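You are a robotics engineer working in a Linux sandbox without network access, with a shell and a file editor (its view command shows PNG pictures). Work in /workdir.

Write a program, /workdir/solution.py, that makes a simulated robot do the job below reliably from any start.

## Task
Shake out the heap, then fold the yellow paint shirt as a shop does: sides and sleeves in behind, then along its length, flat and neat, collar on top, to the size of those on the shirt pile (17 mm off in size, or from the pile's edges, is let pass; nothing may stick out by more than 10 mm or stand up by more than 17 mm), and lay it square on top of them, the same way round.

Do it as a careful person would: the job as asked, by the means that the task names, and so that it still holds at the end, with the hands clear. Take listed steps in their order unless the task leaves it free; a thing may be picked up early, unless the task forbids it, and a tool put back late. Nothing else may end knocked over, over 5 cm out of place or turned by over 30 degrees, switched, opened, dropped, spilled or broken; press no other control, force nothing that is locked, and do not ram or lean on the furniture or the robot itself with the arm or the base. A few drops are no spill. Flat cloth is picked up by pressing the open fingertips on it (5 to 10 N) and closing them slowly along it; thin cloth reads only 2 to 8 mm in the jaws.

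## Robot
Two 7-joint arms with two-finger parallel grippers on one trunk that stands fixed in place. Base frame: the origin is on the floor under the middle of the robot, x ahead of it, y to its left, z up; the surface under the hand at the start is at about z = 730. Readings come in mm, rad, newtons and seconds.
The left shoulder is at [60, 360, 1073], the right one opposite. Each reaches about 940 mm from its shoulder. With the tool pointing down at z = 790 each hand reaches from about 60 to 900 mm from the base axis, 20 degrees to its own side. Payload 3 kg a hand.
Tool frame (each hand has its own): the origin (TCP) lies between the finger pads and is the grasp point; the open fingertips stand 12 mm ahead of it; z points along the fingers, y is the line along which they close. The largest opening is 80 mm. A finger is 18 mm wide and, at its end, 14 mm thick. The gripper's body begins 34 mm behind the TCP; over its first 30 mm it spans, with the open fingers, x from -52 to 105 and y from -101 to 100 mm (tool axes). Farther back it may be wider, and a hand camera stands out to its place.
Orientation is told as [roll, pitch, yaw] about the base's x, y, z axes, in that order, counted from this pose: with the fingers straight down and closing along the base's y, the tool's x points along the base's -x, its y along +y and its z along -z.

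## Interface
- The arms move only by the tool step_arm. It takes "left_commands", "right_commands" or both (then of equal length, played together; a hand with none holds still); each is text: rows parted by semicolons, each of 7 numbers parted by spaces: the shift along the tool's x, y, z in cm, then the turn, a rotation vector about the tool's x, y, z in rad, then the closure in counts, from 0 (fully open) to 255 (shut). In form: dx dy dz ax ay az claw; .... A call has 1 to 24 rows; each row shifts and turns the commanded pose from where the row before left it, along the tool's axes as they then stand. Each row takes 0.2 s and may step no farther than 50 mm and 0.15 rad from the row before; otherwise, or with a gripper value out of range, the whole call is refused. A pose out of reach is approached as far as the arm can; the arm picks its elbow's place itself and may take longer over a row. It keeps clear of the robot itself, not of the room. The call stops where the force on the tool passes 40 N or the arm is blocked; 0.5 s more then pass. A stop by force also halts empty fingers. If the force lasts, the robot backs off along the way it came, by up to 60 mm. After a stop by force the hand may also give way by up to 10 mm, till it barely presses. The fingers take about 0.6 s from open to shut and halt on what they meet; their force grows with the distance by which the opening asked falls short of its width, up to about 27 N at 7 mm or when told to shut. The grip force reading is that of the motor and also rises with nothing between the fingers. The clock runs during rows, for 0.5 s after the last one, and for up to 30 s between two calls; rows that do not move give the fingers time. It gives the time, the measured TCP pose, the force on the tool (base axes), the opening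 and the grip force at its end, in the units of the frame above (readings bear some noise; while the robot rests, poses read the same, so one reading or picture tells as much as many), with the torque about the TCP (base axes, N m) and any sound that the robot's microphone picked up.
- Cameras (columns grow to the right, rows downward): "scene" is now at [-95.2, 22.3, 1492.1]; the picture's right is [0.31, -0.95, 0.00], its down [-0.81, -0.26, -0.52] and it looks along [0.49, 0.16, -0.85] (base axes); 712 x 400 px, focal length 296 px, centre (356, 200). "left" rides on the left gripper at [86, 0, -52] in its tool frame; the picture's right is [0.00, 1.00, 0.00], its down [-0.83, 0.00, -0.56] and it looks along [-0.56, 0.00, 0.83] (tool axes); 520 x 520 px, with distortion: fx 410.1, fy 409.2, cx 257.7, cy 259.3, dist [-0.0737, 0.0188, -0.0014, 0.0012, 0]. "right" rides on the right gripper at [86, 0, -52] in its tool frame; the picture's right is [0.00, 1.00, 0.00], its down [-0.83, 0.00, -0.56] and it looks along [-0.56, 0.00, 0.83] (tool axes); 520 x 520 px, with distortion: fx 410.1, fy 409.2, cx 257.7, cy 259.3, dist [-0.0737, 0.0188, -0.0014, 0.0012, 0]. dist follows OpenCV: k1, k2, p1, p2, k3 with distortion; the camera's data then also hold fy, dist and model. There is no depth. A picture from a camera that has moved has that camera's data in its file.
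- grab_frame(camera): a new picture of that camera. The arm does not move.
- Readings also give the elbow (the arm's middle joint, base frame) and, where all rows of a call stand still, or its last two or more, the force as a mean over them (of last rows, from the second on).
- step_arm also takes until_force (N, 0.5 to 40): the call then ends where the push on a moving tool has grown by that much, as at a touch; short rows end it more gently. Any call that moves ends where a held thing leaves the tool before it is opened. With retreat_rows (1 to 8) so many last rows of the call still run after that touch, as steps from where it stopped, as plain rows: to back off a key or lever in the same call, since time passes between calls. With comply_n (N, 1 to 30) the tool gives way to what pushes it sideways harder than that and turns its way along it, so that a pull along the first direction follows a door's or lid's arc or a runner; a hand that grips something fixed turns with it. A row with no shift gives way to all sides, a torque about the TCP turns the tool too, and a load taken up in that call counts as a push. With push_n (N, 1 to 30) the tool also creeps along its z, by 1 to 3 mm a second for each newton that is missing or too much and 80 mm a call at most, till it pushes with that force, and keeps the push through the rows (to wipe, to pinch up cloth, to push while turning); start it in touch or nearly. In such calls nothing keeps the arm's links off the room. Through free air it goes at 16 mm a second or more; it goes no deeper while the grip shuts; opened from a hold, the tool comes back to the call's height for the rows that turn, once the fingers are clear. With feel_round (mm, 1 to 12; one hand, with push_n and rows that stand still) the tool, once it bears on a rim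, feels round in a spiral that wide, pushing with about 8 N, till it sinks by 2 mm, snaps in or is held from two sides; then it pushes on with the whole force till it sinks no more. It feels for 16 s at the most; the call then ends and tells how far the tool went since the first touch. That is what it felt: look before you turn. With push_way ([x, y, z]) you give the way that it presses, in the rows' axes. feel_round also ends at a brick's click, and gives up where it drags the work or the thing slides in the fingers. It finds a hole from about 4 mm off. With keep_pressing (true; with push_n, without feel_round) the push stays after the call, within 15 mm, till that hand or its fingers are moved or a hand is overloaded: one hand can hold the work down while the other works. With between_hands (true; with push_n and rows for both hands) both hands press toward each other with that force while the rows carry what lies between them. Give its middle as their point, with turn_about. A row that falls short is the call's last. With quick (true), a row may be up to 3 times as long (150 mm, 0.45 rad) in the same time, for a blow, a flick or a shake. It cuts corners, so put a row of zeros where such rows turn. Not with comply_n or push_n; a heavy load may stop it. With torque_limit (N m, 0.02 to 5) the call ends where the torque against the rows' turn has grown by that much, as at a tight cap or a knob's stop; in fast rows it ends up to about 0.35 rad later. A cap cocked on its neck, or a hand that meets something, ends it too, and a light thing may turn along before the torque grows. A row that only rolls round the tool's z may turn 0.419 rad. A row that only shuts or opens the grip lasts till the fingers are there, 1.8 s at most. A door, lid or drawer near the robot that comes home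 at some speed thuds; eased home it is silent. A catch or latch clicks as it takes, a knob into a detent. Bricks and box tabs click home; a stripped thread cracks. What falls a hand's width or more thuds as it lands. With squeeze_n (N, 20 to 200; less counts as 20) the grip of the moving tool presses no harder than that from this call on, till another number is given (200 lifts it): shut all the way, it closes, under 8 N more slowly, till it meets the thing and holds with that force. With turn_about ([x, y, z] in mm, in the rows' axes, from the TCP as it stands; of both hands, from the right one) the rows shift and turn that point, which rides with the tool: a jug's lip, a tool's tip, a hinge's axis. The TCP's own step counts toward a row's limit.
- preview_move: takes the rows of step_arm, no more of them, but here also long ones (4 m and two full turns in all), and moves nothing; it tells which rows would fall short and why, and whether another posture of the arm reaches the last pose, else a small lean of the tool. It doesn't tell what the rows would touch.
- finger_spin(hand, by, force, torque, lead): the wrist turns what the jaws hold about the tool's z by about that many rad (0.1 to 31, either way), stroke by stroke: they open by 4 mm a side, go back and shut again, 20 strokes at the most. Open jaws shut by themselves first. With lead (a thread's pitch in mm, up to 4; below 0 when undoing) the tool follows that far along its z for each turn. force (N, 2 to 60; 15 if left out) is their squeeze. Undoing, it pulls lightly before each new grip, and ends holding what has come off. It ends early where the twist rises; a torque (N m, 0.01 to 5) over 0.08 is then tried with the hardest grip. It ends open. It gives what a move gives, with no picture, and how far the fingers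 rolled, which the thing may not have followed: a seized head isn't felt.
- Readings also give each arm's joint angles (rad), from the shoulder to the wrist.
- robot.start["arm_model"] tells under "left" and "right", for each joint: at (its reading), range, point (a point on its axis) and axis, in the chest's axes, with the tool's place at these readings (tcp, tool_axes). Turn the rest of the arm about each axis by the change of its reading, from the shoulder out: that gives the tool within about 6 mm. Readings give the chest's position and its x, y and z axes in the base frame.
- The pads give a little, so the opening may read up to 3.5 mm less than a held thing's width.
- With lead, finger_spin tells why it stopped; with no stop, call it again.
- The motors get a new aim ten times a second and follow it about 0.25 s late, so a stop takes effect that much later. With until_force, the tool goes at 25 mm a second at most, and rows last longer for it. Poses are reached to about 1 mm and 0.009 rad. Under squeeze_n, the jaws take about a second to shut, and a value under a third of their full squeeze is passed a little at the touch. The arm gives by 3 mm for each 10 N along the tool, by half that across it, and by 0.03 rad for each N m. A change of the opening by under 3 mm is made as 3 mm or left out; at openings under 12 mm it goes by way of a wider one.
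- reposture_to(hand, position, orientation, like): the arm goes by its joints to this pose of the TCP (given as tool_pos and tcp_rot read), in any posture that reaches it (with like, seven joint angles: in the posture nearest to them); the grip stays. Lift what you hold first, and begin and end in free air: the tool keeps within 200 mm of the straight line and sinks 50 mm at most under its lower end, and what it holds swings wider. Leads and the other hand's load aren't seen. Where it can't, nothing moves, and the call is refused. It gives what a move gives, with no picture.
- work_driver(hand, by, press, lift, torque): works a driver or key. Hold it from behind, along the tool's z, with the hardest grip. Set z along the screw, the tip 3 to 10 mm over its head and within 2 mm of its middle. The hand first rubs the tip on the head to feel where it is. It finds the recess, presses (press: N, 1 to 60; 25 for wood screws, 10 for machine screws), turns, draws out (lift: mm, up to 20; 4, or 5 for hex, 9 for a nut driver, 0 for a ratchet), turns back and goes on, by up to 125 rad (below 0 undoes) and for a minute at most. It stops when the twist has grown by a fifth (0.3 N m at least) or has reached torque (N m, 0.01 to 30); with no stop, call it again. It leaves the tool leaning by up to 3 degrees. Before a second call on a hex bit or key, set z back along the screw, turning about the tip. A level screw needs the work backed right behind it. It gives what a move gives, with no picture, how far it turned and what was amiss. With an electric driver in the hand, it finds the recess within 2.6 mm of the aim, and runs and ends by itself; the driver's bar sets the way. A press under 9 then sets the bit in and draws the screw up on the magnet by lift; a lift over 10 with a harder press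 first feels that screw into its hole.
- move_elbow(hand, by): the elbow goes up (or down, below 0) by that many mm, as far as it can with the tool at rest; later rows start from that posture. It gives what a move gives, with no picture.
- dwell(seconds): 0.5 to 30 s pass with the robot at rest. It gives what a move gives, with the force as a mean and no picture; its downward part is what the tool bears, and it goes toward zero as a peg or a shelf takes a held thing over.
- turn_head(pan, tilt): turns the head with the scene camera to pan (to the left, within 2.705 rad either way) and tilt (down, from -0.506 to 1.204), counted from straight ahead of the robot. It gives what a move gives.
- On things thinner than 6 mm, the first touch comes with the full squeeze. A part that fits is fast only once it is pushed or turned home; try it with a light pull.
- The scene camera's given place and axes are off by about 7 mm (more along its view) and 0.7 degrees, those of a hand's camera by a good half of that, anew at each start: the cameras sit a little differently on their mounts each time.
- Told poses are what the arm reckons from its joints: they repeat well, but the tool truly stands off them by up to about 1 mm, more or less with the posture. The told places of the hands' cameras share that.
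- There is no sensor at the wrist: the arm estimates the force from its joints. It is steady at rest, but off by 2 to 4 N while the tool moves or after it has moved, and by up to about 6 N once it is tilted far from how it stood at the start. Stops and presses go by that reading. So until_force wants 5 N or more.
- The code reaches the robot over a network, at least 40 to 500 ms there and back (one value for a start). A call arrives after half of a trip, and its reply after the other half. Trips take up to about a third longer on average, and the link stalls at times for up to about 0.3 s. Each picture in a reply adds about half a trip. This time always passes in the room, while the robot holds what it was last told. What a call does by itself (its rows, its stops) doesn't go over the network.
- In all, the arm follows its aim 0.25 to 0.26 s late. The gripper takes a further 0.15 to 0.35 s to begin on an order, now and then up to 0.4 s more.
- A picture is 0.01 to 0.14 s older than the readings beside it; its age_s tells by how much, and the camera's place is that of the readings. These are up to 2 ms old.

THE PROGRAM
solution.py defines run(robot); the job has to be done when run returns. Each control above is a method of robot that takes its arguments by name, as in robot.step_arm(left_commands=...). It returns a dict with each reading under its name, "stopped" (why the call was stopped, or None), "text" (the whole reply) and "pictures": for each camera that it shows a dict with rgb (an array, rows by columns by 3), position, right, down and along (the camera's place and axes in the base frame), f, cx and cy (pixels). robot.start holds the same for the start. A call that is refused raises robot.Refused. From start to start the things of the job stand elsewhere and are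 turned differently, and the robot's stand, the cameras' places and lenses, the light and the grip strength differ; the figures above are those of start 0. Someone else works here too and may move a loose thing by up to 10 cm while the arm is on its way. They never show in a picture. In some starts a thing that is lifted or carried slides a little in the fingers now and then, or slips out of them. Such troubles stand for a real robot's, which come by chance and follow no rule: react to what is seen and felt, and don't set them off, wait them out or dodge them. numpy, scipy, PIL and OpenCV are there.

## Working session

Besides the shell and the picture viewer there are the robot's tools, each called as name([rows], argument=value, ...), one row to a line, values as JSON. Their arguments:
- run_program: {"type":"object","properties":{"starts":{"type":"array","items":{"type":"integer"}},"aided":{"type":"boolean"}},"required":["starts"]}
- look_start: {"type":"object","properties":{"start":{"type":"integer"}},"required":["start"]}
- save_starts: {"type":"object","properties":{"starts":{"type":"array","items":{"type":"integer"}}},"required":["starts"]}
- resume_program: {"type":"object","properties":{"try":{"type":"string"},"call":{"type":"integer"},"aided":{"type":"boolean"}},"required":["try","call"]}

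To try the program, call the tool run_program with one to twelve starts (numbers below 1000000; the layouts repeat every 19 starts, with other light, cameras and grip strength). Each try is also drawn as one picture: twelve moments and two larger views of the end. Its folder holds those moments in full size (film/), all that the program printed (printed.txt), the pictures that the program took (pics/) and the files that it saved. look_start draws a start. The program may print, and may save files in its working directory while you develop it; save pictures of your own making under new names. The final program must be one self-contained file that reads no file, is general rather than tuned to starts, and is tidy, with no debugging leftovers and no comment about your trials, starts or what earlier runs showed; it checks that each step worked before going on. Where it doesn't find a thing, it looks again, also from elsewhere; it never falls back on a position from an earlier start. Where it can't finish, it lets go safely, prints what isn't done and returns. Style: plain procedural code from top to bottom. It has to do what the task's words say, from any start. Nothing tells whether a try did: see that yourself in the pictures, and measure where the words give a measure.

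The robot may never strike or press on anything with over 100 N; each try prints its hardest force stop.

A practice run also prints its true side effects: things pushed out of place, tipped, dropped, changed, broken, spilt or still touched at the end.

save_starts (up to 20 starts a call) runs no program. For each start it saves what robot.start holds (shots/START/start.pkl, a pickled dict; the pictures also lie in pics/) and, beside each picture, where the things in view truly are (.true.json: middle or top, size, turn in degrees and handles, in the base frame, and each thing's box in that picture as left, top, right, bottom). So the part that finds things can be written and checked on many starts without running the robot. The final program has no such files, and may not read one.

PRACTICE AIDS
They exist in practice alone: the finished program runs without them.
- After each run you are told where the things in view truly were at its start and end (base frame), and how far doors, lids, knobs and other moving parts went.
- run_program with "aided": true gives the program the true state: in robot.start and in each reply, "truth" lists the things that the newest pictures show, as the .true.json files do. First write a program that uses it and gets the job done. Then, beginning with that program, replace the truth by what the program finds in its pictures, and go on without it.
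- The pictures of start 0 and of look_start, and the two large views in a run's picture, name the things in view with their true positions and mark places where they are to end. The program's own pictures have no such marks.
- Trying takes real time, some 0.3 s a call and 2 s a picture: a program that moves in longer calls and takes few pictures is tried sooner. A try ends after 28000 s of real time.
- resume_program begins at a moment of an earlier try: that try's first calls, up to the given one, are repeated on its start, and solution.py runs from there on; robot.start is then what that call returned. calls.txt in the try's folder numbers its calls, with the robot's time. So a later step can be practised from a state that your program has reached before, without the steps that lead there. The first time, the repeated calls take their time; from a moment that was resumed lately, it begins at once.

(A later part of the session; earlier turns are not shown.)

```bash
cd /workdir && cat src/b_move.py src/d_look.py
```

```text
# ---------------------------------------------------------------- moving

def call(control, **arguments):
    reply = getattr(now.robot, control)(**arguments)
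    now.reading = {**now.reading, **reply}
    return reply


def pose(hand):
    tilt = Rotation.from_euler('xyz', now.reading[hand + '_tcp_rot']).as_matrix()
    return np.array(now.reading[hand + '_tool_pos'], float), tilt @ FINGERS_DOWN


def follow_aim(cut_short):
    """Keeps the commanded poses in step with the robot's, which start anew after a stop."""
    for hand in HANDS:
        (aim, aim_turn), (place, place_turn) = now.aim[hand], pose(hand)
        free = place[2] > TABLE + 90 and np.linalg.norm(now.reading[hand + '_force']) < 6
        share = 1.0 if cut_short or distance(aim, place) > 15 else 0.3 if free else 0.0
        slip = Rotation.from_matrix(place_turn @ aim_turn.T).as_rotvec()
        now.aim[hand] = aim + share * (place - aim), turn(share * slip) @ aim_turn


def play(paths, **options):
    """Runs each hand through its list of (position, rotation, opening), one row each."""
    for first in range(0, len(next(iter(paths.values()))), 24):
        commands = {}
        for hand, path in paths.items():
            rows = []
            for place, rotation, opening in path[first:first + 24]:
                aim, aim_turn = now.aim[hand]
                row = *(aim_turn.T @ (place - aim) / 10), *Rotation.from_matrix(aim_turn.T @ rotation).as_rotvec()
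                rows.append(' '.join(f'{value:.4f}' for value in row) + f' {round(255 * (1 - opening / 80))}')
                now.aim[hand], now.opening[hand] = (place, rotation), opening
            commands[hand + '_commands'] = ';'.join(rows)
        reply = call('step_arm', **commands, **options)
        lag = max(distance(now.aim[hand][0], pose(hand)[0]) for hand in paths)
        fell_short = 'out of reach' in reply['text']
        follow_aim(fell_short or bool(reply['stopped']))
        if reply['stopped'] and 'as much as was asked' in reply['stopped']:
            return
        if reply['stopped'] or (fell_short and lag > 10):
            raise Setback(reply['stopped'] or 'a move was out of reach')


def move(*waypoints, **options):
    """Goes through waypoints, each {hand: (position, rotation, opening)}; what is None or left out stays.

    A waypoint's 'step' is its longest row in mm.
    """
    hands = [hand for hand in HANDS if any(hand in waypoint for waypoint in waypoints)]
    last = {hand: (*now.aim[hand], now.opening[hand]) for hand in hands}
    paths = {hand: [] for hand in hands}
    for waypoint in waypoints:
        goal = {hand: [old if new is None else new for old, new in zip(last[hand], (*waypoint.get(hand, ()), None, None, None))]
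                for hand in hands}
        swing = {hand: attitude_of(hand, goal[hand][1]) - attitude_of(hand, last[hand][1]) for hand in hands}
        rows = int(max(max(distance(goal[hand][0], last[hand][0]) / waypoint.get('step', 45),
                           np.linalg.norm(swing[hand]) / 0.125) for hand in hands)) + 1
        for hand in hands:
            place, attitude = last[hand][0], attitude_of(hand, last[hand][1])
            paths[hand] += [(place + (goal[hand][0] - place) * part, rotation_of(attitude + swing[hand] * part), goal[hand][2])
                            for part in np.arange(1, rows + 1) / rows]
        last = goal
    play(paths, **options)


def attempt(step, *arguments):
    """Runs a step that may be cut short without harm; tells whether it went through."""
    try:
        step(*arguments)
    except Setback:
        return False
    return True


def shifted(hands, shift, **extra):
    return {**{hand: (now.aim[hand][0] + shift,) for hand in hands}, **extra}


def set_opening(hands, opening):
    move({hand: (None, None, opening) for hand in hands})


def abreast(x, height, span, forward=0.0, inward=0.0):
    """Both hands side by side over the work lane, cameras outward."""
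    return {hand: (at_height((x, now.lane + side * span / 2), height), facing((0, side), (forward, -side * inward)))
            for hand, side in SIDE.items()}


def reach_lean(hand, point, closing):
    """The lean, at right angles to the closing line, that a hand needs for a far or very near point on the table."""
    outward = point - SHOULDER[hand]
    way, reach = left_of(closing) * np.sign(left_of(closing) @ outward), np.linalg.norm(outward)
    lever = WRIST * max(way @ outward / reach, 0.6)
    return way * np.clip((reach - np.clip(reach, *EASY_REACH)) / lever, -0.4, 0.4)


def within_reach(spots):
    """Whether each hand reaches its (point on the table, rotation)."""
    return all(310 < distance(point - WRIST * rotation[:2, 2], SHOULDER[hand]) < REACH for hand, (point, rotation) in spots.items())


def unwind(hand, place, rotation):
    """Goes to a pose in free air by the joints, which brings elbow and wrist back to their usual posture."""
    try:
        call('reposture_to', hand=hand, position=place.tolist(), like=POSTURE[hand],
             orientation=Rotation.from_matrix(rotation @ FINGERS_DOWN).as_euler('xyz').tolist())
        now.aim[hand] = pose(hand)
    except now.robot.Refused:
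        move({hand: (place, rotation)})


# ---------------------------------------------------------------- looking

def remounted(picture, offset):
    """The picture with its camera shifted and turned on its mount (turns in 1/500 rad)."""
    axes = np.column_stack([picture['right'], picture['down'], picture['along']])
    right, down, along = (axes @ turn(offset[3:] / 500)).T
    return {**picture, 'position': picture['position'] + axes @ offset[:3], 'right': right, 'down': down, 'along': along}


def picture_from(camera, reply=None):
    picture = (reply or call('grab_frame', camera=camera))['pictures'][camera]
    if camera in HANDS:
        picture = {**picture, 'tool': pose(camera), 'opening': now.reading[camera + '_width']}
    return remounted(picture, now.mount.get(camera, np.zeros(6)))


def paint_spots(picture):
    """Pixels of the small dark spots on the bare table."""
    rgb = picture['rgb']
    ground = cv2.medianBlur(rgb, 31).astype(np.float32) + 4
    dark = (1 - (cv2.GaussianBlur(rgb.astype(np.float32), (0, 0), 1.0) + 4) / ground).max(2)
    grey = ground.mean(2)
    bare = (grey > 0.55 * np.percentile(grey, 70)) & (np.ptp(ground, axis=2) < 0.3 * grey)
    bare = cv2.erode(bare.astype(np.uint8), np.ones((25, 25), np.uint8), borderValue=0)
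    count, labels, boxes, middles = cv2.connectedComponentsWithStats((dark > 0.13).astype(np.uint8))
    spots = []
    for label in range(1, count):
        x, y, wide, high, area = boxes[label]
        if 4 <= area <= 300 and max(wide, high) < 2.5 * min(wide, high) and bare[int(middles[label, 1]), int(middles[label, 0])]:
            weight = np.where(labels[y:y + high, x:x + wide] == label, dark[y:y + high, x:x + wide] - 0.1, 0)
            spots.append([x + np.average(np.arange(wide), weights=weight.sum(0)),
                          y + np.average(np.arange(high), weights=weight.sum(1))])
    return np.array(spots)


def calibrate():
    """Finds how the hand cameras sit on their mounts, from the table's spots seen in several poses."""
    shots = [(hand, picture_from(hand, now.robot.start)) for hand in HANDS]
    for height, span, heading, lean in ((320, 420, 2.97, 0.0), (190, 400, 1.57, 0.1), (270, 330, 0.57, 0.2)):
        cameras = {hand: np.array([np.cos(heading), side * np.sin(heading)]) for hand, side in SIDE.items()}
        move({hand: (at_height((620, side * span / 2 - 50), height), facing(cameras[hand], lean * cameras[hand]))
              for hand, side in SIDE.items()})
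        shots += [(hand, picture_from(hand)) for hand in HANDS]
    shots = [(HANDS.index(hand), picture, paint_spots(picture)) for hand, picture in shots]
    shots = [shot for shot in shots if len(shot[2])]

    def spots_on_table(x):
        return [on_plane(remounted(picture, x[6 * k:6 * k + 6]), spots, TABLE + x[12]) for k, picture, spots in shots]

    def misses(x):
        spots = spots_on_table(x)
        return np.concatenate([(spots[i][a] - spots[j][b]).ravel() for i, j, a, b in pairs] + [x[:12] / 4, x[12:]])

    offsets = np.zeros(13)
    for gate in (18, 8, 3):
        found, pairs = spots_on_table(offsets), []
        for i in range(len(found)):
            for j in range(i):
                gaps = distance(found[i][:, None], found[j])
                a, b = np.arange(len(gaps)), gaps.argmin(1)
                same = (gaps[a, b] < gate) & (gaps.argmin(0)[b] == a)
                pairs.append((i, j, a[same], b[same]))
        offsets = least_squares(misses, offsets, loss='soft_l1', f_scale=gate / 6).x
    now.mount = {'left': offsets[:6], 'right': offsets[6:12]}


def hands_up(x=560.0, y=0.0):
    """Raises both hands over the work lane and shuts them."""
    goals = abreast(x, 420, 400, inward=-0.25)
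    for hand in sorted(HANDS, key=lambda hand: SIDE[hand] * (now.aim[hand][0][1] - now.lane)):
        unwind(hand, goals[hand][0] + [0, y, 0], goals[hand][1])
    if any(now.opening.values()):
        set_opening(HANDS, 0)


def look(height=PLY):
    """The shirt's footprint, whose rim is about so high, seen from above with both hand cameras."""
    others = [(430, 0), (620, 0), (480, -170), (480, 60), (620, -170)]
    x, y = 560, 0
    for _ in range(7):
        hands_up(x, y)
        cloth = map_cloth([picture_from(hand) for hand in HANDS], (x, now.lane + y), TABLE + height)
        if cloth and cloth.whole:
            return cloth
        if cloth and distance(cloth.middle, (x, now.lane + y)) > 40:
            x, y = np.clip(cloth.middle - [0, now.lane], (400, -200), (620, 60))
        elif others:
            x, y = others.pop(0)
    raise Setback('the yellow shirt is not in sight')


def survey(cloth, pile):
    """Finds the table's front edge, and a work lane that leaves room beside the pile and what stands on the left."""
    shade = np.max([np.where(shown, colours.min(2), 0) for colours, shown in cloth.maps], axis=0)
    dark = cloth.seen & (shade < 0.6) & (cv2.dilate(cloth.patch, disc(61)) == 0)
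    off_table = np.flatnonzero(dark.sum(0) > 0.6 * cloth.seen.sum(0) + 10)
    off_table = off_table[off_table + cloth.corner[0] < cloth.middle[0]]
    edge = off_table.max() if len(off_table) else 0
    now.front = cloth.corner[0] + edge
    things = cv2.morphologyEx(dark[:, edge + 25:].astype(np.uint8), cv2.MORPH_OPEN, disc(11))
    ys = np.flatnonzero(things.sum(1) > 15) + cloth.corner[1]
    pile_edge = pile.middle[1] + np.abs(pile.axis[::-1]) @ (pile.length, pile.width) / 2
    now.lane = float(np.clip(min(ys[ys > 100].min(initial=400) - 270, max(pile_edge + 275, -50)), -70, 0))


def spot_pile():
    """Roughly where the pile is: a shirt-sized coloured patch, not yellow, amid bare table."""
    corner, size = np.array([200, -900]), (1000, 1500)
    for pan, tilt in ((-0.3, 0.85), (-0.7, 0.8), (0.1, 0.75), (-0.3, 1.05)):
        call('turn_head', pan=pan, tilt=tilt)
        colours, seen = from_above(picture_from('scene'), corner, size, TABLE + 35)
        vivid = seen & (np.ptp(colours, axis=2) > 0.35 * colours.max(2)) & (colours.max(2) > 0.15) & ~is_yellow(colours)
        vivid = cv2.morphologyEx(vivid.astype(np.uint8), cv2.MORPH_OPEN, disc(15))
        count, labels, boxes, middles = cv2.connectedComponentsWithStats(vivid)
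        for label in sorted(range(1, count), key=lambda label: -boxes[label, 4]):
            if 20000 < boxes[label, 4] < 90000:
                patch = (labels == label).astype(np.uint8)
                rim = cv2.dilate(patch, np.ones((101, 101))) > cv2.dilate(patch, np.ones((61, 61)))
                if np.mean(colours[rim].min(1) > 0.55) > 0.7:
                    return middles[label] + corner
    raise Setback('the shirt pile is not in sight')


def pile_pictures(middle):
    """Two pictures of this place from above, with the right hand's camera."""
    forward = np.clip((distance(middle, SHOULDER['right']) - 560) / 500, 0, 0.45)
    pictures = []
    for outward in np.interp(middle[1], (-420, -220), (0.35, 0.1)) + np.array([0, 0.45]):
        rotation = facing((0, -1), (forward, -outward))
        camera = at_height(middle + [0, 45], 40) - 400 * rotation @ CAMERA_LOOKS
        move({'right': (camera - rotation @ CAMERA_AT, rotation, 0)})
        pictures.append(picture_from('right'))
    return pictures


def top_height(pictures, middle):
    """The height over the table at which the two pictures of this place agree best."""
    def agreement(height):
        details = []
        for picture in pictures:
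            shade = np.log(from_above(picture, middle - 70, (140, 140), TABLE + height)[0] + 0.05)
            details.append(unit((shade - cv2.GaussianBlur(shade, (0, 0), 6)).ravel()))
        return details[0] @ details[1]

    rough = max(np.arange(10, 110, 5), key=agreement)
    return float(max(np.arange(rough - 4, rough + 5), key=agreement))


def box_round(outline, way):
    """The least rectangle round an outline; its axis is the side that points most nearly this way."""
    middle, sizes, degrees = cv2.minAreaRect(outline.astype(np.float32))
    side = np.array([np.cos(np.radians(degrees)), np.sin(np.radians(degrees))])
    choices = [(side, *sizes), (-side, *sizes), (left_of(side), *sizes[::-1]), (-left_of(side), *sizes[::-1])]
    axis, length, width = max(choices, key=lambda choice: choice[0] @ way if way is not None else choice[1])
    return SimpleNamespace(middle=np.array(middle), axis=axis, length=length, width=width)


def read_pile(pictures, rough):
    """The top shirt's rectangle, with its axis toward the collar, and its height."""
    height = top_height(pictures, rough)
    corner = np.round(rough) - 220
    maps = [from_above(picture, corner, (440, 440), TABLE + height - 6) for picture in pictures]
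    top = np.any([seen for _, seen in maps], axis=0)
    for colours, seen in maps:
        tint = colours / (colours.sum(2, keepdims=True) + 0.02)
        own = np.median(tint[170:270, 170:270], axis=(0, 1))
        top &= (distance(tint, own) < 0.5 * distance(own, 1 / 3)) | ~seen
    patch, outline = largest_patch(top, 7)
    if outline is None or not 20000 < patch.sum() < 80000:
        return None
    pile = box_round(outline + corner, None)
    pile.height = height
    # The collar's seams show as dark lines in the plain cloth.
    plain = cv2.erode(patch & top, disc(15)) > 0
    seams = np.mean([cv2.morphologyEx(cv2.GaussianBlur(np.log(colours.sum(2) + 0.05), (0, 0), 1), cv2.MORPH_BLACKHAT, disc(9))
                     for colours, _ in maps], axis=0)[plain]
    along = (np.argwhere(plain)[:, ::-1] + corner - pile.middle) @ pile.axis
    ahead, behind = (np.mean(seams[way * along > 0.2 * pile.length] ** 2) for way in (1, -1))
    if behind > ahead:
        pile.axis = -pile.axis
    return pile if patch.sum() > 0.84 * pile.length * pile.width else None


def measure_pile(expected=None):
    """Measures the pile; where it isn't at the expected place, the head looks for it."""
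    for _ in range(3):
        rough = spot_pile() if expected is None else expected
        pile = read_pile(pile_pictures(rough), rough)
        if pile:
            return pile
        expected = None
        hands_up()
    raise Setback('the shirt pile could not be measured')
```

```bash
cd /workdir && cat src/c_see.py; cat dev/mk.sh dev/logtail.py dev/snaps.py dev/v28.py
```

```text
# ---------------------------------------------------------------- pictures

def on_plane(picture, pixels, z):
    """Where the rays through these pixels meet the level plane at z."""
    lens = np.array([[picture['f'], 0, picture['cx']], [0, picture.get('fy', picture['f']), picture['cy']], [0, 0, 1]])
    flat = cv2.undistortPoints(np.asarray(pixels, float).reshape(-1, 1, 2), lens,
                               np.array(picture.get('dist', np.zeros(5)), float))[:, 0]
    rays = flat[:, :1] * picture['right'] + flat[:, 1:] * picture['down'] + picture['along']
    return (picture['position'] + rays * ((z - picture['position'][2]) / rays[:, 2:]))[:, :2]


def project(picture, points):
    """Pixels of points; those that the lens can't show get a pixel outside the picture."""
    local = (points - picture['position']) @ np.column_stack([picture['right'], picture['down'], picture['along']])
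    depth = np.maximum(local[..., 2], 1e-3)
    x, y = local[..., 0] / depth, local[..., 1] / depth
    k1, k2, p1, p2, k3 = picture.get('dist', np.zeros(5))
    r2 = x * x + y * y
    radial = 1 + r2 * (k1 + r2 * (k2 + r2 * k3))
    column = (x * radial + 2 * p1 * x * y + p2 * (r2 + 2 * x * x)) * picture['f'] + picture['cx']
    row = (y * radial + p1 * (r2 + 2 * y * y) + 2 * p2 * x * y) * picture.get('fy', picture['f']) + picture['cy']
    return np.where((r2 < 3)[..., None], np.stack([column, row], -1), -9).astype(np.float32)


def balanced(picture):
    """The picture's colours as fractions of the bare table's."""
    rgb = cv2.GaussianBlur(picture['rgb'].astype(np.float32), (0, 0), 0.7)
    sample = rgb[::4, ::4].reshape(-1, 3)
    pale = sample[np.ptp(sample, axis=1) < 0.35 * sample.max(1)]
    if len(pale) < 200:
        pale = sample
    return rgb / np.median(pale[pale[:, 2] >= np.median(pale[:, 2])], axis=0)


def clear_of_fingers(picture):
    """Mask of the pixels that the camera's own fingers don't cover."""
    clear = np.ones(picture['rgb'].shape[:2], np.uint8)
    if 'opening' in picture:
        half = picture['opening'] / 2
        for side in (1, -1):
            finger = np.array([(x, side * (half + y), z) for x, y, z in (
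                (13, -4, 16), (13, 19, 16), (-13, -4, 16), (-13, 19, 16),
                (15, -4, -20), (15, 32, -20), (-15, -4, -20), (-15, 32, -20))])
            pixels = project(picture, picture['tool'][0] + finger @ picture['tool'][1].T)
            cv2.fillConvexPoly(clear, cv2.convexHull(pixels.astype(np.int32)), 0)
    return clear


def from_above(picture, corner, size, z):
    """The plane at z as a map of 1 mm cells (column x, row y, from corner), and which cells were seen."""
    x, y = np.meshgrid(np.linspace(-2, size[0] + 1, size[0] // 4 + 2), np.linspace(-2, size[1] + 1, size[1] // 4 + 2))
    pixels = project(picture, np.dstack([x + corner[0], y + corner[1], np.full_like(x, z)]))
    column, row = np.meshgrid((np.arange(size[0]) + 2) / (x[0, 1] + 2), (np.arange(size[1]) + 2) / (y[1, 0] + 2))
    pixels = cv2.remap(pixels, column.astype(np.float32), row.astype(np.float32), cv2.INTER_LINEAR)
    seen = cv2.remap(clear_of_fingers(picture), pixels, None, cv2.INTER_NEAREST)
    seen = cv2.erode(seen, np.ones((9, 9), np.uint8)) > 0
    return cv2.remap(balanced(picture), pixels, None, cv2.INTER_LINEAR), seen


def is_yellow(colours):
    red, green, blue = np.moveaxis(colours, -1, 0)
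    return (blue < 0.56 * red) & (green > 0.6 * red) & (green < 1.05 * red) & (red > 0.15)


def disc(diameter):
    return cv2.getStructuringElement(cv2.MORPH_ELLIPSE, (diameter, diameter))


def largest_patch(mask, clean=5):
    """The mask's largest patch, filled, and its outline; (zeros, None) if there is none."""
    mask = cv2.morphologyEx(mask.astype(np.uint8), cv2.MORPH_CLOSE, disc(clean))
    mask = cv2.morphologyEx(mask, cv2.MORPH_OPEN, disc(clean))
    outlines = cv2.findContours(mask, cv2.RETR_EXTERNAL, cv2.CHAIN_APPROX_NONE)[0]
    patch = np.zeros_like(mask)
    if not outlines:
        return patch, None
    outline = max(outlines, key=cv2.contourArea)
    cv2.drawContours(patch, [outline], 0, 1, -1)
    return patch, outline[:, 0].astype(float)


def evenly(line, spacing=2.0):
    """A closed line, sampled at even steps."""
    line = np.vstack([line, line[:1]])
    run = np.concatenate([[0], np.cumsum(distance(line[1:], line[:-1]))])
    steps = np.arange(0, run[-1], spacing)
    return np.column_stack([np.interp(steps, run, line[:, 0]), np.interp(steps, run, line[:, 1])])


def map_cloth(pictures, middle, z, size=(760, 840)):
    """The yellow cloth's footprint: what all of the pictures agree on. None if there is no such cloth."""
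    corner = np.round(np.subtract(middle, np.divide(size, 2)))
    maps = [from_above(picture, corner, size, z) for picture in pictures]
    seen = np.any([shown for _, shown in maps], axis=0)
    yellow = seen & np.all([is_yellow(colours) | ~shown for colours, shown in maps], axis=0)
    patch, outline = largest_patch(yellow)
    if patch.sum() < 5000:
        return None
    blots = cv2.morphologyEx(cv2.erode(patch, disc(13)) & ~yellow, cv2.MORPH_OPEN, disc(5))
    cut_off = np.sum((cv2.dilate(patch, disc(7)) > 0) & ~seen)
    outline = evenly(cv2.approxPolyDP(outline.astype(np.float32), 1.0, True)[:, 0] + corner)
    return SimpleNamespace(corner=corner, level=z, maps=maps, seen=seen, patch=patch, outline=outline, whole=cut_off < 60,
                           area=int(patch.sum()), blots=int(blots.sum()),
                           middle=np.argwhere(patch).mean(0)[::-1] + corner)


# ---------------------------------------------------------------- reading the shirt

def outline_corners(outline):
    """Indices of the outline's outward corners."""
    before, after = outline - np.roll(outline, 16, 0), np.roll(outline, -16, 0) - outline
    bend = np.arctan2(before[:, 0] * after[:, 1] - before[:, 1] * after[:, 0], (before * after).sum(1))
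    bend *= np.sign(bend.sum())
    nearby = np.max([np.roll(bend, k) for k in range(-15, 16)], axis=0)
    return np.flatnonzero((bend > 0.7) & (bend == nearby))


def stitch_depth(cloth, edge, inward):
    """How clearly a dark line runs along inside this stretch of the outline, as a hem's stitching does."""
    points = (edge[:, None] + np.arange(3, 27)[:, None] * inward - cloth.corner).astype(np.float32)
    best = 0.0
    for colours, shown in cloth.maps:
        valid = cv2.remap(shown.astype(np.uint8), points, None, cv2.INTER_NEAREST).all(1)
        shade = np.log(cv2.remap(colours[..., 0], points, None, cv2.INTER_LINEAR)[valid] + 0.01)
        dips = np.minimum(shade[:, :-8], shade[:, 8:]) - shade[:, 4:-4]
        pieces = [dips[k:k + 15].mean(0).max() for k in range(0, len(dips) - 14, 15)]
        if len(pieces) >= 3:
            best = max(best, np.median(pieces))
    return best


def straight_edges(cloth):
    """Stretches of the outline that could be the hem, the likeliest first."""
    outline, edges = cloth.outline, []
    corners = outline_corners(outline)
    for first in corners:
        for last in corners:
            edge = np.roll(outline, -first, 0)[:(last - first) % len(outline) + 1]
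            length = distance(edge[0], edge[-1])
            if not 1.4 * HEM_CORNER[1] < length < 2.2 * HEM_CORNER[1] or 2 * len(edge) > 1.25 * length:
                continue
            along, middle = unit(edge[-1] - edge[0]), (edge[0] + edge[-1]) / 2
            inward = left_of(along) * np.sign(left_of(along) @ (cloth.middle - middle))
            bulge = np.abs((edge - middle) @ inward).max()
            sides = unit(outline[first - 30] - edge[0]), unit(outline[(last + 30) % len(outline)] - edge[-1])
            skew = sum(np.arccos(np.clip(side @ inward, -1, 1)) for side in sides)
            stitch = stitch_depth(cloth, edge[8:-8], inward)
            score = min(stitch, 0.06) / 0.03 - bulge / 25 - skew - abs(length - 2 * HEM_CORNER[1]) / 60
            edges.append(SimpleNamespace(ends=edge[[0, -1]], middle=middle, inward=inward, stitch=stitch, score=score))
    return sorted(edges, key=lambda edge: -edge.score)


def across_of(shirt):
    """The way across a shirt; it is the robot's left where the collar points at the robot."""
    return -left_of(shirt.axis)


def to_table(shirt, along, across):
    """The point that lies so far from the shirt's hem and so far across from its middle line."""
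    return shirt.hem + np.multiply.outer(along, shirt.axis) + np.multiply.outer(across, across_of(shirt))


def to_shirt(shirt, points):
    return (points - shirt.hem) @ np.column_stack([shirt.axis, across_of(shirt)])


def fit_body(cloth, edge):
    """Lays the body's pattern on the outline, starting from this edge as the hem."""
    stretches = ((0, 0), HEM_CORNER), (HEM_CORNER, np.subtract(ARMPIT, (35, 0))), (SHOULDER_SEAM, COLLAR_TIP)
    half = np.vstack([np.linspace(a, b, int(distance(a, b) / 10)) for a, b in stretches])
    pattern = np.vstack([half, half * [1, -1]])
    tree = cKDTree(cloth.outline)

    def placed(x):
        return SimpleNamespace(hem=x[:2], axis=np.array([np.cos(x[2] / 300), np.sin(x[2] / 300)]))

    def misses(x):
        return tree.query(to_table(placed(x), *pattern.T))[0]

    first = [*edge.middle, 300 * np.arctan2(edge.inward[1], edge.inward[0])]
    fit = least_squares(misses, first, loss='soft_l1', f_scale=4, diff_step=None, x_scale=10, max_nfev=40)
    shirt = placed(fit.x)
    shirt.miss, shirt.worst = np.mean(fit.fun), np.percentile(fit.fun, 95)
    return shirt


#!/bin/bash
# usage: mk.sh files...  : development build
cd /workdir; cat src/[a-e]_*.py "$@" dev/guard.py > solution.py; python -m py_compile solution.py


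# ================================================================ development only
import time, pickle, traceback
T0 = time.time(); COUNT = [0, 0]
np.set_printoptions(precision=1, suppress=True, linewidth=220)
IDS = {608839: 0, 407568: 1, 534032: 2, 601611: 3, 640289: 4, 409057: 5, 490482: 6, 527770: 7, 612360: 8, 589675: 9, 581996: 10, 478564: 11, 581303: 12, 508332: 13, 583512: 14, 549209: 15, 620863: 16, 516627: 17, 650941: 18}
def layout(robot):
    key = robot.start['left_tool_pos'][0]+robot.start['right_tool_pos'][0]*1000
    return IDS[min(IDS, key=lambda k: abs(k-key))]
def dbg(*a):
    with open('log.txt', 'a') as f: print(*a, file=f)
def brief(o):
    if isinstance(o, SimpleNamespace): return {k: (np.round(np.asarray(v, float), 3 if k in ('axis', 'stitch', 'inward') else 1).tolist()) for k, v in vars(o).items() if np.isscalar(v) or (isinstance(v, np.ndarray) and v.size < 5)}
    if isinstance(o, (tuple, list)): return [brief(v) for v in o]
    return o
_call = call
def call(control, **a):
    r = _call(control, **a); COUNT[0] += 1; R = now.reading
    who = [f.name for f in traceback.extract_stack()[-9:-1] if f.name not in ('move', 'play', 'wrapped', 'run', 'call', '<module>', '<listcomp>')]
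    dbg(f"[{COUNT[0]}] t={R['time_s']} real={time.time()-T0:.0f} {control} {a.get('camera', '')} {'>'.join(who[-3:])}")
    if control != 'grab_frame':
        for h in HANDS:
            if control != 'step_arm' or h+'_commands' in a:
                dbg('    ', h[0], R[h+'_tool_pos'], 'aim', now.aim[h][0], 'F', R[h+'_force'], 'w', R[h+'_width'], 'q', np.round(R[h+'_joint angles'], 1), 'ey', R[h+'_elbow'][1])
    for l in r['text'].split('\n'):
        if not l.startswith(('taken', 'stops so', 'left_', 'right_', 'chest', 'head', 'time_s', 'left joints', 'right joints')) and 'so far: 0 N' not in l: dbg('     !', l[:300])
    for th in r.get('truth', []):
        if 'yellow' in th['name']: dbg('     T', *[f'{k}={np.array(v).astype(int).tolist() if k != "lies_open" else v}' for k, v in th.items() if k in ('top_z', 'own_corners', 'lies_open', 'neck')])
    return r
def keep(name, pics, *rest):
    COUNT[1] += 1
    pickle.dump((pics, now.reading.get('truth'), *rest), open(f'{COUNT[1]:02d}_{name}.pkl', 'wb')); dbg('KEEP', COUNT[1], name)
def traced(name):
    f = globals()[name]
    def wrapped(*a, **k):
        r = f(*a, **k)
        if name == 'map_cloth': keep('look', a[0], a[1], a[2])
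        if name == 'pile_pictures': keep('pile', r, a[0]); dbg('TRUTH', now.reading.get('truth')); return r
        dbg('RES', name, brief(r[:2]) if name == 'straight_edges' else brief(r)); return r
    globals()[name] = wrapped
for _n in ('map_cloth', 'pile_pictures', 'straight_edges', 'fit_body', 'box_round', 'read_pile', 'spot_pile', 'reach_across'): traced(_n)
def truth_of(tag):
    for th in now.reading.get('truth', []):
        if 'shirt' in th['name']: dbg('STATE', tag, {k: v for k, v in th.items() if k not in ('box',)})
for _n in ('spread_out', 'draw_out_sleeves', 'fold_side', 'fold_sides', 'fold_length', 'fetch_pile', 'transfer', 'pick_up', 'lay_on', 'inspect', 'tuck_in', 'pat_flat', 'track_pile', 'return_pile', 'plan_route', 'push_pile', 'withdraw', 'turn_round', 'shake_and_lay'):
    def _w(name=_n, f=globals()[_n]):
        def wrapped(*a, **k):
            dbg('==', name, COUNT[0])
            try: r = f(*a, **k)
            except Setback as e: dbg('SETBACK', name, str(e)[:140]); raise
            dbg('RES', name, r if name == 'plan_route' else r[1].T.ravel() if name == 'inspect' else brief(r[1:] if isinstance(r, tuple) else r)); truth_of(name); return r
        return wrapped
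    globals()[_n] = _w()
A, B, C = dict(NARROW=10, TAPER=26), dict(NARROW=9, TAPER=36), dict(NARROW=8, TAPER=46)
VAR = {0: A, 6: A, 11: A, 13: A, 1: B, 7: B, 8: B, 18: B, 3: C, 5: C, 15: C, 16: C}
SIDE_MISS, LENGTH_MISS = 30, 30
_job = run
def run(robot):
    k = layout(robot); dbg('VAR', *VAR[k].values()); globals().update(VAR[k])
    _job(robot)
```

```bash
cd /workdir && cat dev/guard.py; cat dev/sides.py; ls runs | sed 's/_start.*//' | uniq -c | tail -12; for d in runs/02[3-8]_start*; do [ -f $d/log.txt ] && echo -n "$(basename $d): " && awk '/^== draw_out_sleeves/{exit} /^RES straight_edges/{e=$0} /^== shake_and_lay/{ if (match(e,/score.: -?[0-9.]+/)) {s=substr(e,RSTART+8,RLENGTH-8)+0} else s=-9; printf (s<-1.0? "T":"H")} /^== turn_round/{printf "r"}' $d/log.txt; echo -n " | "; done | fold -w 200
```

```text
_run = run
def run(robot):
    try: _run(robot)
    except Exception as e:
        dbg('CRASH', traceback.format_exc()); print('CRASH', repr(e)[:150])
import sys
run=sys.argv[1]
for s in sys.argv[2:]:
    L=open(f'/workdir/runs/{run}_start{s}/log.txt').read().split('\n')
    I=[k for k,l in enumerate(L) if l.startswith('RES fold_side ')]; J=[k for k,l in enumerate(L) if l.startswith('== fold_side ')]
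    if len(I)<2: continue
    R=lambda a,b:[round(float(l.split()[2])) for l in L[a:b] if l.startswith('RES reach_across')]
    def widths(a,b): return [L[k+1].split(' w ')[1].split()[0]+'/'+L[k+2].split(' w ')[1].split()[0] for k in range(a,b) if L[k].startswith('[') and 'pinch>attempt>set_opening' in L[k]]
    print(s,'left',R(J[0],I[0])[-2:],widths(J[0],I[0]),'folded',R(I[0],J[1])[:3],'right',R(J[1],I[1])[-2:],widths(J[1],I[1]),R(J[1],I[1])[:11])
     12 017
     10 018
      1 019
      1 020
      1 021
      1 022
     12 023
     12 024
     12 025
      8 026
      1 027
     12 028
023_start1:  | 023_start10:  | 023_start12:  | 023_start15:  | 023_start16:  | 023_start17:  | 023_start2:  | 023_start4:  | 023_start6:  | 023_start7:  | 023_start8:  | 023_start9:  | 024_start57: Tr
H | 024_start60: TrH | 024_start62: TH | 024_start63: TH | 024_start64: TH | 024_start65: TH | 024_start68: TH | 024_start70: TH | 024_start71: TH | 024_start72: TH | 024_start73: TrH | 024_start75: T
H | 025_start0:  | 025_start1:  | 025_start10:  | 025_start11:  | 025_start12:  | 025_start13:  | 025_start14:  | 025_start2:  | 025_start3:  | 025_start4:  | 025_start5:  | 025_start9:  | 026_start0:
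  | 026_start1:  | 026_start10:  | 026_start11:  | 026_start2:  | 026_start4:  | 026_start5:  | 026_start9:  | 027_start60:  | 028_start0: TrH | 028_start1: THH | 028_start11: TH | 028_start13: TH | 0
28_start15: TH | 028_start16: TrH | 028_start18: TH | 028_start3: TrH | 028_start5: TH | 028_start6: TH | 028_start7: THH | 028_start8: TH | 
```

```bash
cd /workdir && cat dev/flaps.py | head -40; grep -n "SIDE_LOSS\|TAPER" src_024/a_head.py; python dev/flaps.py 024 57 60 62 63 64 65 68 70 71 72 73 75 2>&1 | cut -c1-220
```

```text
"""hem corners across the strip, the packet and the pile"""
import sys,re,ast
exec(open('/workdir/dev/hmap.py').read().split("if __name__=='__main__':\n    cols")[0])
run=sys.argv[1]
for s in sys.argv[2:]:
    d=f'/workdir/runs/{run}_start{s}'; got={}; var=''
    for l in open(d+'/log.txt'):
        if l.startswith('KEEP'): last=f'{d}/{int(l.split()[1]):02d}_{l.split()[2]}.pkl'
        if l.startswith('RES ') and l.split()[1] in('fold_sides','fold_length','inspect'): got.setdefault(l.split()[1],last)
        if l.startswith('VAR'): var=l[4:].strip()
    if len(got)<3: print(s,'incomplete'); continue
    txt=[]
    for w in ('fold_sides','fold_length','inspect'):
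        D=pickle.load(open(got[w],'rb')); T={t['name'].split()[-3]:t for t in D[1] if 'shirt' in t['name']}
        if w=='inspect':
            P=T.get('purple') or T.get('teal'); mid=np.array(P['centre'][:2]); a=np.radians(P['yaw']+90); ax=np.array([np.cos(a),np.sin(a)]); ac=np.array([-ax[1],ax[0]])
            c=ns['map_cloth'](D[0],mid,783,(440,440)); us=(-85,0,60)
        else:
            c=ns['map_cloth'](D[0],D[2],D[3]); b=ns['box_round'](c.outline,np.array([-1.,0])); mid=b.middle; ax=b.axis; ac=np.array([ax[1],-ax[0]]); us=(-195,0,100,170) if w=='fold_sides' else (-85,60)
        M=np.column_stack([ax,ac]); p=(c.outline-mid)@M; oc=(np.array(T['yellow']['own_corners'])[:,:2]-mid)@M
        e=[(p[np.abs(p[:,0]-u)<5,1].max(),p[np.abs(p[:,0]-u)<5,1].min()) for u in us]
        txt.append(' '.join(f'{a:.0f}/{b:.0f}' for a,b in e)+f' hem {max(oc[:2,1]):.0f},{min(oc[:2,1]):.0f}'+(f' u {oc[0,0]:.0f},{oc[1,0]:.0f}' if w!='fold_sides' else ''))
    print(s,var,' | '.join(txt))
33:ARCH, DUCK, CORNER_STATION, TAPER, NARROW = 0.85, 0.32, 24, 26, 10
34:SIDE_OPENING, SIDE_BITE, SIDE_LOSS, SIDE_LEAN, SIDE_HEIGHTS, SIDE_MISS = 34, np.array([22, 26]), np.array([12, 14]), (0.3, 0.45), (20, 36), 14
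57  81/-76 86/-85 84/-86 86/-86 hem 19,-3 | 90/-83 88/-89 hem 29,-19 u 99,80 | 89/-81 94/-85 96/-85 hem 63,-29 u 90,57
60  87/-72 87/-83 88/-86 87/-88 hem 25,-1 | 87/-88 88/-91 hem 39,-32 u 99,83 | 90/-86 104/-91 109/-94 hem 73,-35 u 75,76
62  78/-75 83/-85 84/-84 83/-84 hem 9,-3 | 85/-86 84/-84 hem 25,-4 u 100,87 | 79/-93 84/-100 91/-104 hem 39,-69 u 86,83
63  80/-80 84/-86 85/-84 81/-86 hem 26,-3 | 89/-84 86/-89 hem 36,-14 u 92,92 | 86/-81 93/-87 90/-101 hem 52,-38 u 68,77
64  83/-79 87/-87 82/-86 84/-83 hem 5,-9 | 87/-87 87/-84 hem 14,-28 u 102,93 | 80/-89 90/-92 93/-93 hem 40,-41 u 68,75
65  85/-69 87/-82 87/-87 84/-83 hem 9,7 | 91/-87 88/-87 hem 12,-6 u 93,92 | 94/-87 114/-98 114/-103 hem 91,-36 u 69,70
68  83/-75 81/-84 84/-82 79/-81 hem 20,-2 | 83/-84 82/-83 hem 15,-9 u 102,92 | 83/-86 89/-94 91/-96 hem 37,-44 u 86,77
70  86/-72 90/-89 90/-88 84/-86 hem 25,4 | 90/-91 88/-90 hem 19,-2 u 95,87 | 91/-87 104/-89 103/-90 hem 116,-41 u 65,69
71  86/-72 84/-82 84/-84 85/-85 hem 18,10 | 85/-85 87/-86 hem 21,-18 u 103,88 | 83/-86 89/-89 89/-90 hem 35,-30 u 79,68
72  88/-70 88/-86 89/-88 87/-88 hem 23,5 | 86/-93 93/-92 hem 38,-13 u 81,83 | 84/-90 92/-94 93/-106 hem 45,-31 u 66,63
73  81/-70 83/-82 83/-82 83/-83 hem 14,-10 | 85/-83 88/-88 hem 19,-14 u 105,89 | 76/-83 90/-91 96/-94 hem 44,-36 u 92,78
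75  89/-69 89/-86 88/-89 91/-90 hem 28,13 | 88/-91 92/-91 hem 26,-37 u 99,81 | 78/-94 87/-97 92/-100 hem 40,-33 u 82,80
```

```bash
cd /workdir && python dev/flaps.py 028 0 6 11 13 1 7 8 18 3 5 15 2>&1 | cut -c1-220; python dev/sides.py 028 0 6 11 13 1 7 8 18 3 5 15 16 | cut -c1-110;  python dev/sides.py 024 57 60 62 63 64 65 | cut -c1-110
```

```text
0 10 26 83/-79 86/-84 85/-85 86/-84 hem 16,-10 | 86/-86 88/-86 hem 24,-17 u 105,101 | 91/-81 103/-86 102/-92 hem 65,-39 u 75,78
6 10 26 86/-78 85/-87 86/-85 85/-85 hem 12,-11 | 88/-89 89/-87 hem 11,-18 u 93,90 | 88/-86 104/-93 103/-98 hem 68,-39 u 73,74
11 10 26 82/-82 87/-85 88/-86 81/-85 hem 9,-11 | 90/-89 87/-86 hem 19,-17 u 92,98 | 88/-87 96/-94 96/-95 hem 52,-43 u 76,75
13 10 26 83/-78 83/-88 87/-85 86/-84 hem 17,2 | 85/-89 87/-85 hem 31,-39 u 94,76 | 81/-87 89/-89 89/-95 hem 50,-23 u 75,83
1 9 36 86/-61 86/-71 86/-71 87/-88 hem 16,11 | 88/-74 90/-92 hem 18,5 u 96,94 | 88/-72 93/-79 98/-102 hem 43,-35 u 78,84
7 9 36 84/-73 84/-84 84/-81 77/-80 hem 17,-8 | 83/-85 81/-84 hem 17,-11 u 105,101 | 81/-84 86/-91 90/-93 hem 30,-46 u 88,90
8 9 36 76/-70 77/-79 78/-78 75/-77 hem 11,8 | 79/-80 80/-81 hem 21,-46 u 93,71 | 73/-81 79/-81 84/-92 hem 40,-43 u 82,72
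18 9 36 82/-74 87/-85 86/-85 82/-83 hem 21,-14 | 90/-84 88/-85 hem 40,-27 u 93,69 | 87/-82 95/-92 97/-104 hem 64,-34 u 72,57
3 8 46 82/-65 86/-82 85/-84 86/-86 hem 13,1 | 87/-81 87/-87 hem 16,-27 u 102,81 | 84/-78 90/-86 90/-89 hem 33,-24 u 75,83
5 8 46 75/-69 84/-84 84/-83 80/-81 hem 9,6 | 86/-84 81/-84 hem 5,-31 u 93,72 | 77/-86 79/-93 81/-97 hem 17,-35 u 65,81
15 8 46 76/-72 80/-84 81/-83 80/-84 hem 0,-4 | 83/-84 84/-86 hem 11,-6 u 82,81 | 84/-79 98/-86 97/-90 hem 57,-17 u 66,73
0 left [160, 225] ['2.8/2.9'] folded [95, 96, 148] right [148, 231] ['2.4/2.7'] [213, 216, 222, 226, 229, 231,
6 left [159, 243] ['2.9/3.1'] folded [91, 98, 139] right [139, 237] ['2.2/2.4'] [223, 226, 229, 233, 237, 237,
11 left [157, 246] ['2.9/2.7'] folded [92, 99, 147] right [147, 234] ['2.3/2.1'] [220, 224, 228, 231, 234, 234
13 left [161, 248] ['2.2/3.1'] folded [102, 99, 148] right [148, 235] ['2.1/2.2'] [220, 223, 226, 229, 232, 23
1 left [162, 234] ['2.2/2.8'] folded [96, 97, 146] right [146, 234] ['2.2/2.2'] [222, 226, 229, 232, 234, 234,
7 left [163, 241] ['2.3/6.6'] folded [92, 98, 149] right [149, 238] ['2.6/2.0'] [224, 227, 231, 234, 237, 238,
8 left [160, 248] ['2.6/3.1'] folded [97, 97, 148] right [148, 233] ['2.3/2.9'] [215, 218, 220, 224, 228, 230,
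18 left [160, 246] ['2.2/2.9'] folded [93, 98, 137] right [137, 229] ['2.5/2.2'] [209, 212, 216, 220, 225, 228
3 left [164, 251] ['2.1/2.3'] folded [96, 101, 141] right [141, 229] ['2.7/2.9'] [211, 214, 217, 220, 223, 225
5 left [162, 235] ['2.3/2.7'] folded [93, 102, 144] right [144, 240] ['2.1/2.5'] [222, 225, 228, 232, 235, 238
15 left [158, 248] ['2.6/2.2'] folded [89, 98, 142] right [142, 234] ['2.2/2.2'] [219, 222, 225, 229, 232, 234
16 left [158, 243] ['2.2/2.8'] folded [95, 97, 143] right [143, 237] ['2.8/2.2'] [230, 233, 236, 237, 236, 233
57 left [161, 228] ['2.5/3.0'] folded [88, 93, 147] right [147, 219] ['2.5/2.5'] [219, 219, 218, 215, 211, 209
60 left [160, 244] ['2.5/2.3'] folded [97, 99, 143] right [143, 232] ['3.1/2.5'] [217, 220, 223, 226, 229, 231
62 left [161, 244] ['2.3/2.7'] folded [93, 98, 145] right [145, 235] ['2.7/2.7'] [220, 222, 225, 228, 232, 235
63 left [154, 242] ['2.5/2.9'] folded [96, 99, 147] right [147, 235] ['2.5/2.3'] [218, 222, 227, 230, 234, 235
64 left [161, 248] ['2.5/2.9'] folded [91, 93, 136] right [136, 234] ['2.0/2.2'] [220, 224, 227, 231, 234, 234
65 left [161, 247] ['2.2/3.0'] folded [99, 100, 139] right [139, 234] ['2.5/2.5'] [215, 219, 222, 226, 230, 23
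```

```bash
cd /workdir && grep -n "^== \|SETBACK\|out of reach" runs/028_start16/log.txt | cut -c1-260 | sed -n '6,40p'; n=$(grep -n "out of reach" runs/028_start16/log.txt | head -1 | cut -d: -f1); sed -n "$((n-4)),$((n+1))p" runs/028_start16/log.txt | cut -c1-300
```

```text
291:== draw_out_sleeves 73
357:== fold_sides 89
358:== fold_side 89
427:== fold_side 103
496:== fold_length 117
517:SETBACK fold_length the fingers hold no cloth
518:== withdraw 123
543:== spread_out 129
579:== shake_and_lay 139
656:== shake_and_lay 158
733:== shake_and_lay 177
810:== shake_and_lay 196
887:== shake_and_lay 215
968:== shake_and_lay 235
1045:== shake_and_lay 254
1079:SETBACK spread_out the shirt does not lie flat
1080:== withdraw 261
1105:== spread_out 267
1141:== shake_and_lay 277
1218:== shake_and_lay 296
1295:== shake_and_lay 315
1349:== turn_round 327
1411:     ! left hand out of reach, approached as far as the arm can: row 10 (row 10: the arm would meet the other arm; short by 15.0 mm and 0.052 rad)
1413:SETBACK spread_out a move was out of reach
1414:== withdraw 342
1433:== withdraw 346
1452:== return_pile 350
1455:== spread_out 350
1474:     ! left hand out of reach, approached as far as the arm can: row 10 (row 10: the arm would meet the other arm; short by 13.0 mm and 0.052 rad)
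1476:SETBACK spread_out a move was out of reach
1477:== withdraw 355
1496:== spread_out 359
1515:     ! left hand out of reach, approached as far as the arm can: row 10 (row 10: the arm would meet the other arm; short by 15.0 mm and 0.052 rad)
1517:SETBACK spread_out a move was out of reach
1518:== withdraw 364
RES straight_edges [{'ends': [[506.8, -9.2], [817.0, 6.0]], 'middle': [661.9, -1.6], 'inward': [0.049, -0.999], 'stitch': 0.026, 'score': -1.2}]
[342] t=732.4 real=3315 step_arm  fold_shirt>spread_out>pinch
     l [499.3, -27.6, 993.7] aim [ 443.9 -189.1  852. ] F [0.7, 1.1, -0.2] w 50.2 q [ 0.2  0.3  0.6  1.9 -0.3  1.1  0.3] ey 283.8
     r [689.1, -124.9, 984.6] aim [792.9 -24.6 853.5] F [-1.1, -0.4, 0.8] w 49.9 q [-0.6  0.9  1.3  1.7 -1.   1.3 -1.8] ey -436.1
     ! left hand out of reach, approached as far as the arm can: row 10 (row 10: the arm would meet the other arm; short by 15.0 mm and 0.052 rad)
     T top_z=770 own_corners=[[818, -41, 743], [689, 30, 742], [412, -195, 740], [497, -17, 731]] lies_open=0.33 neck=[456, -193, 731]
```

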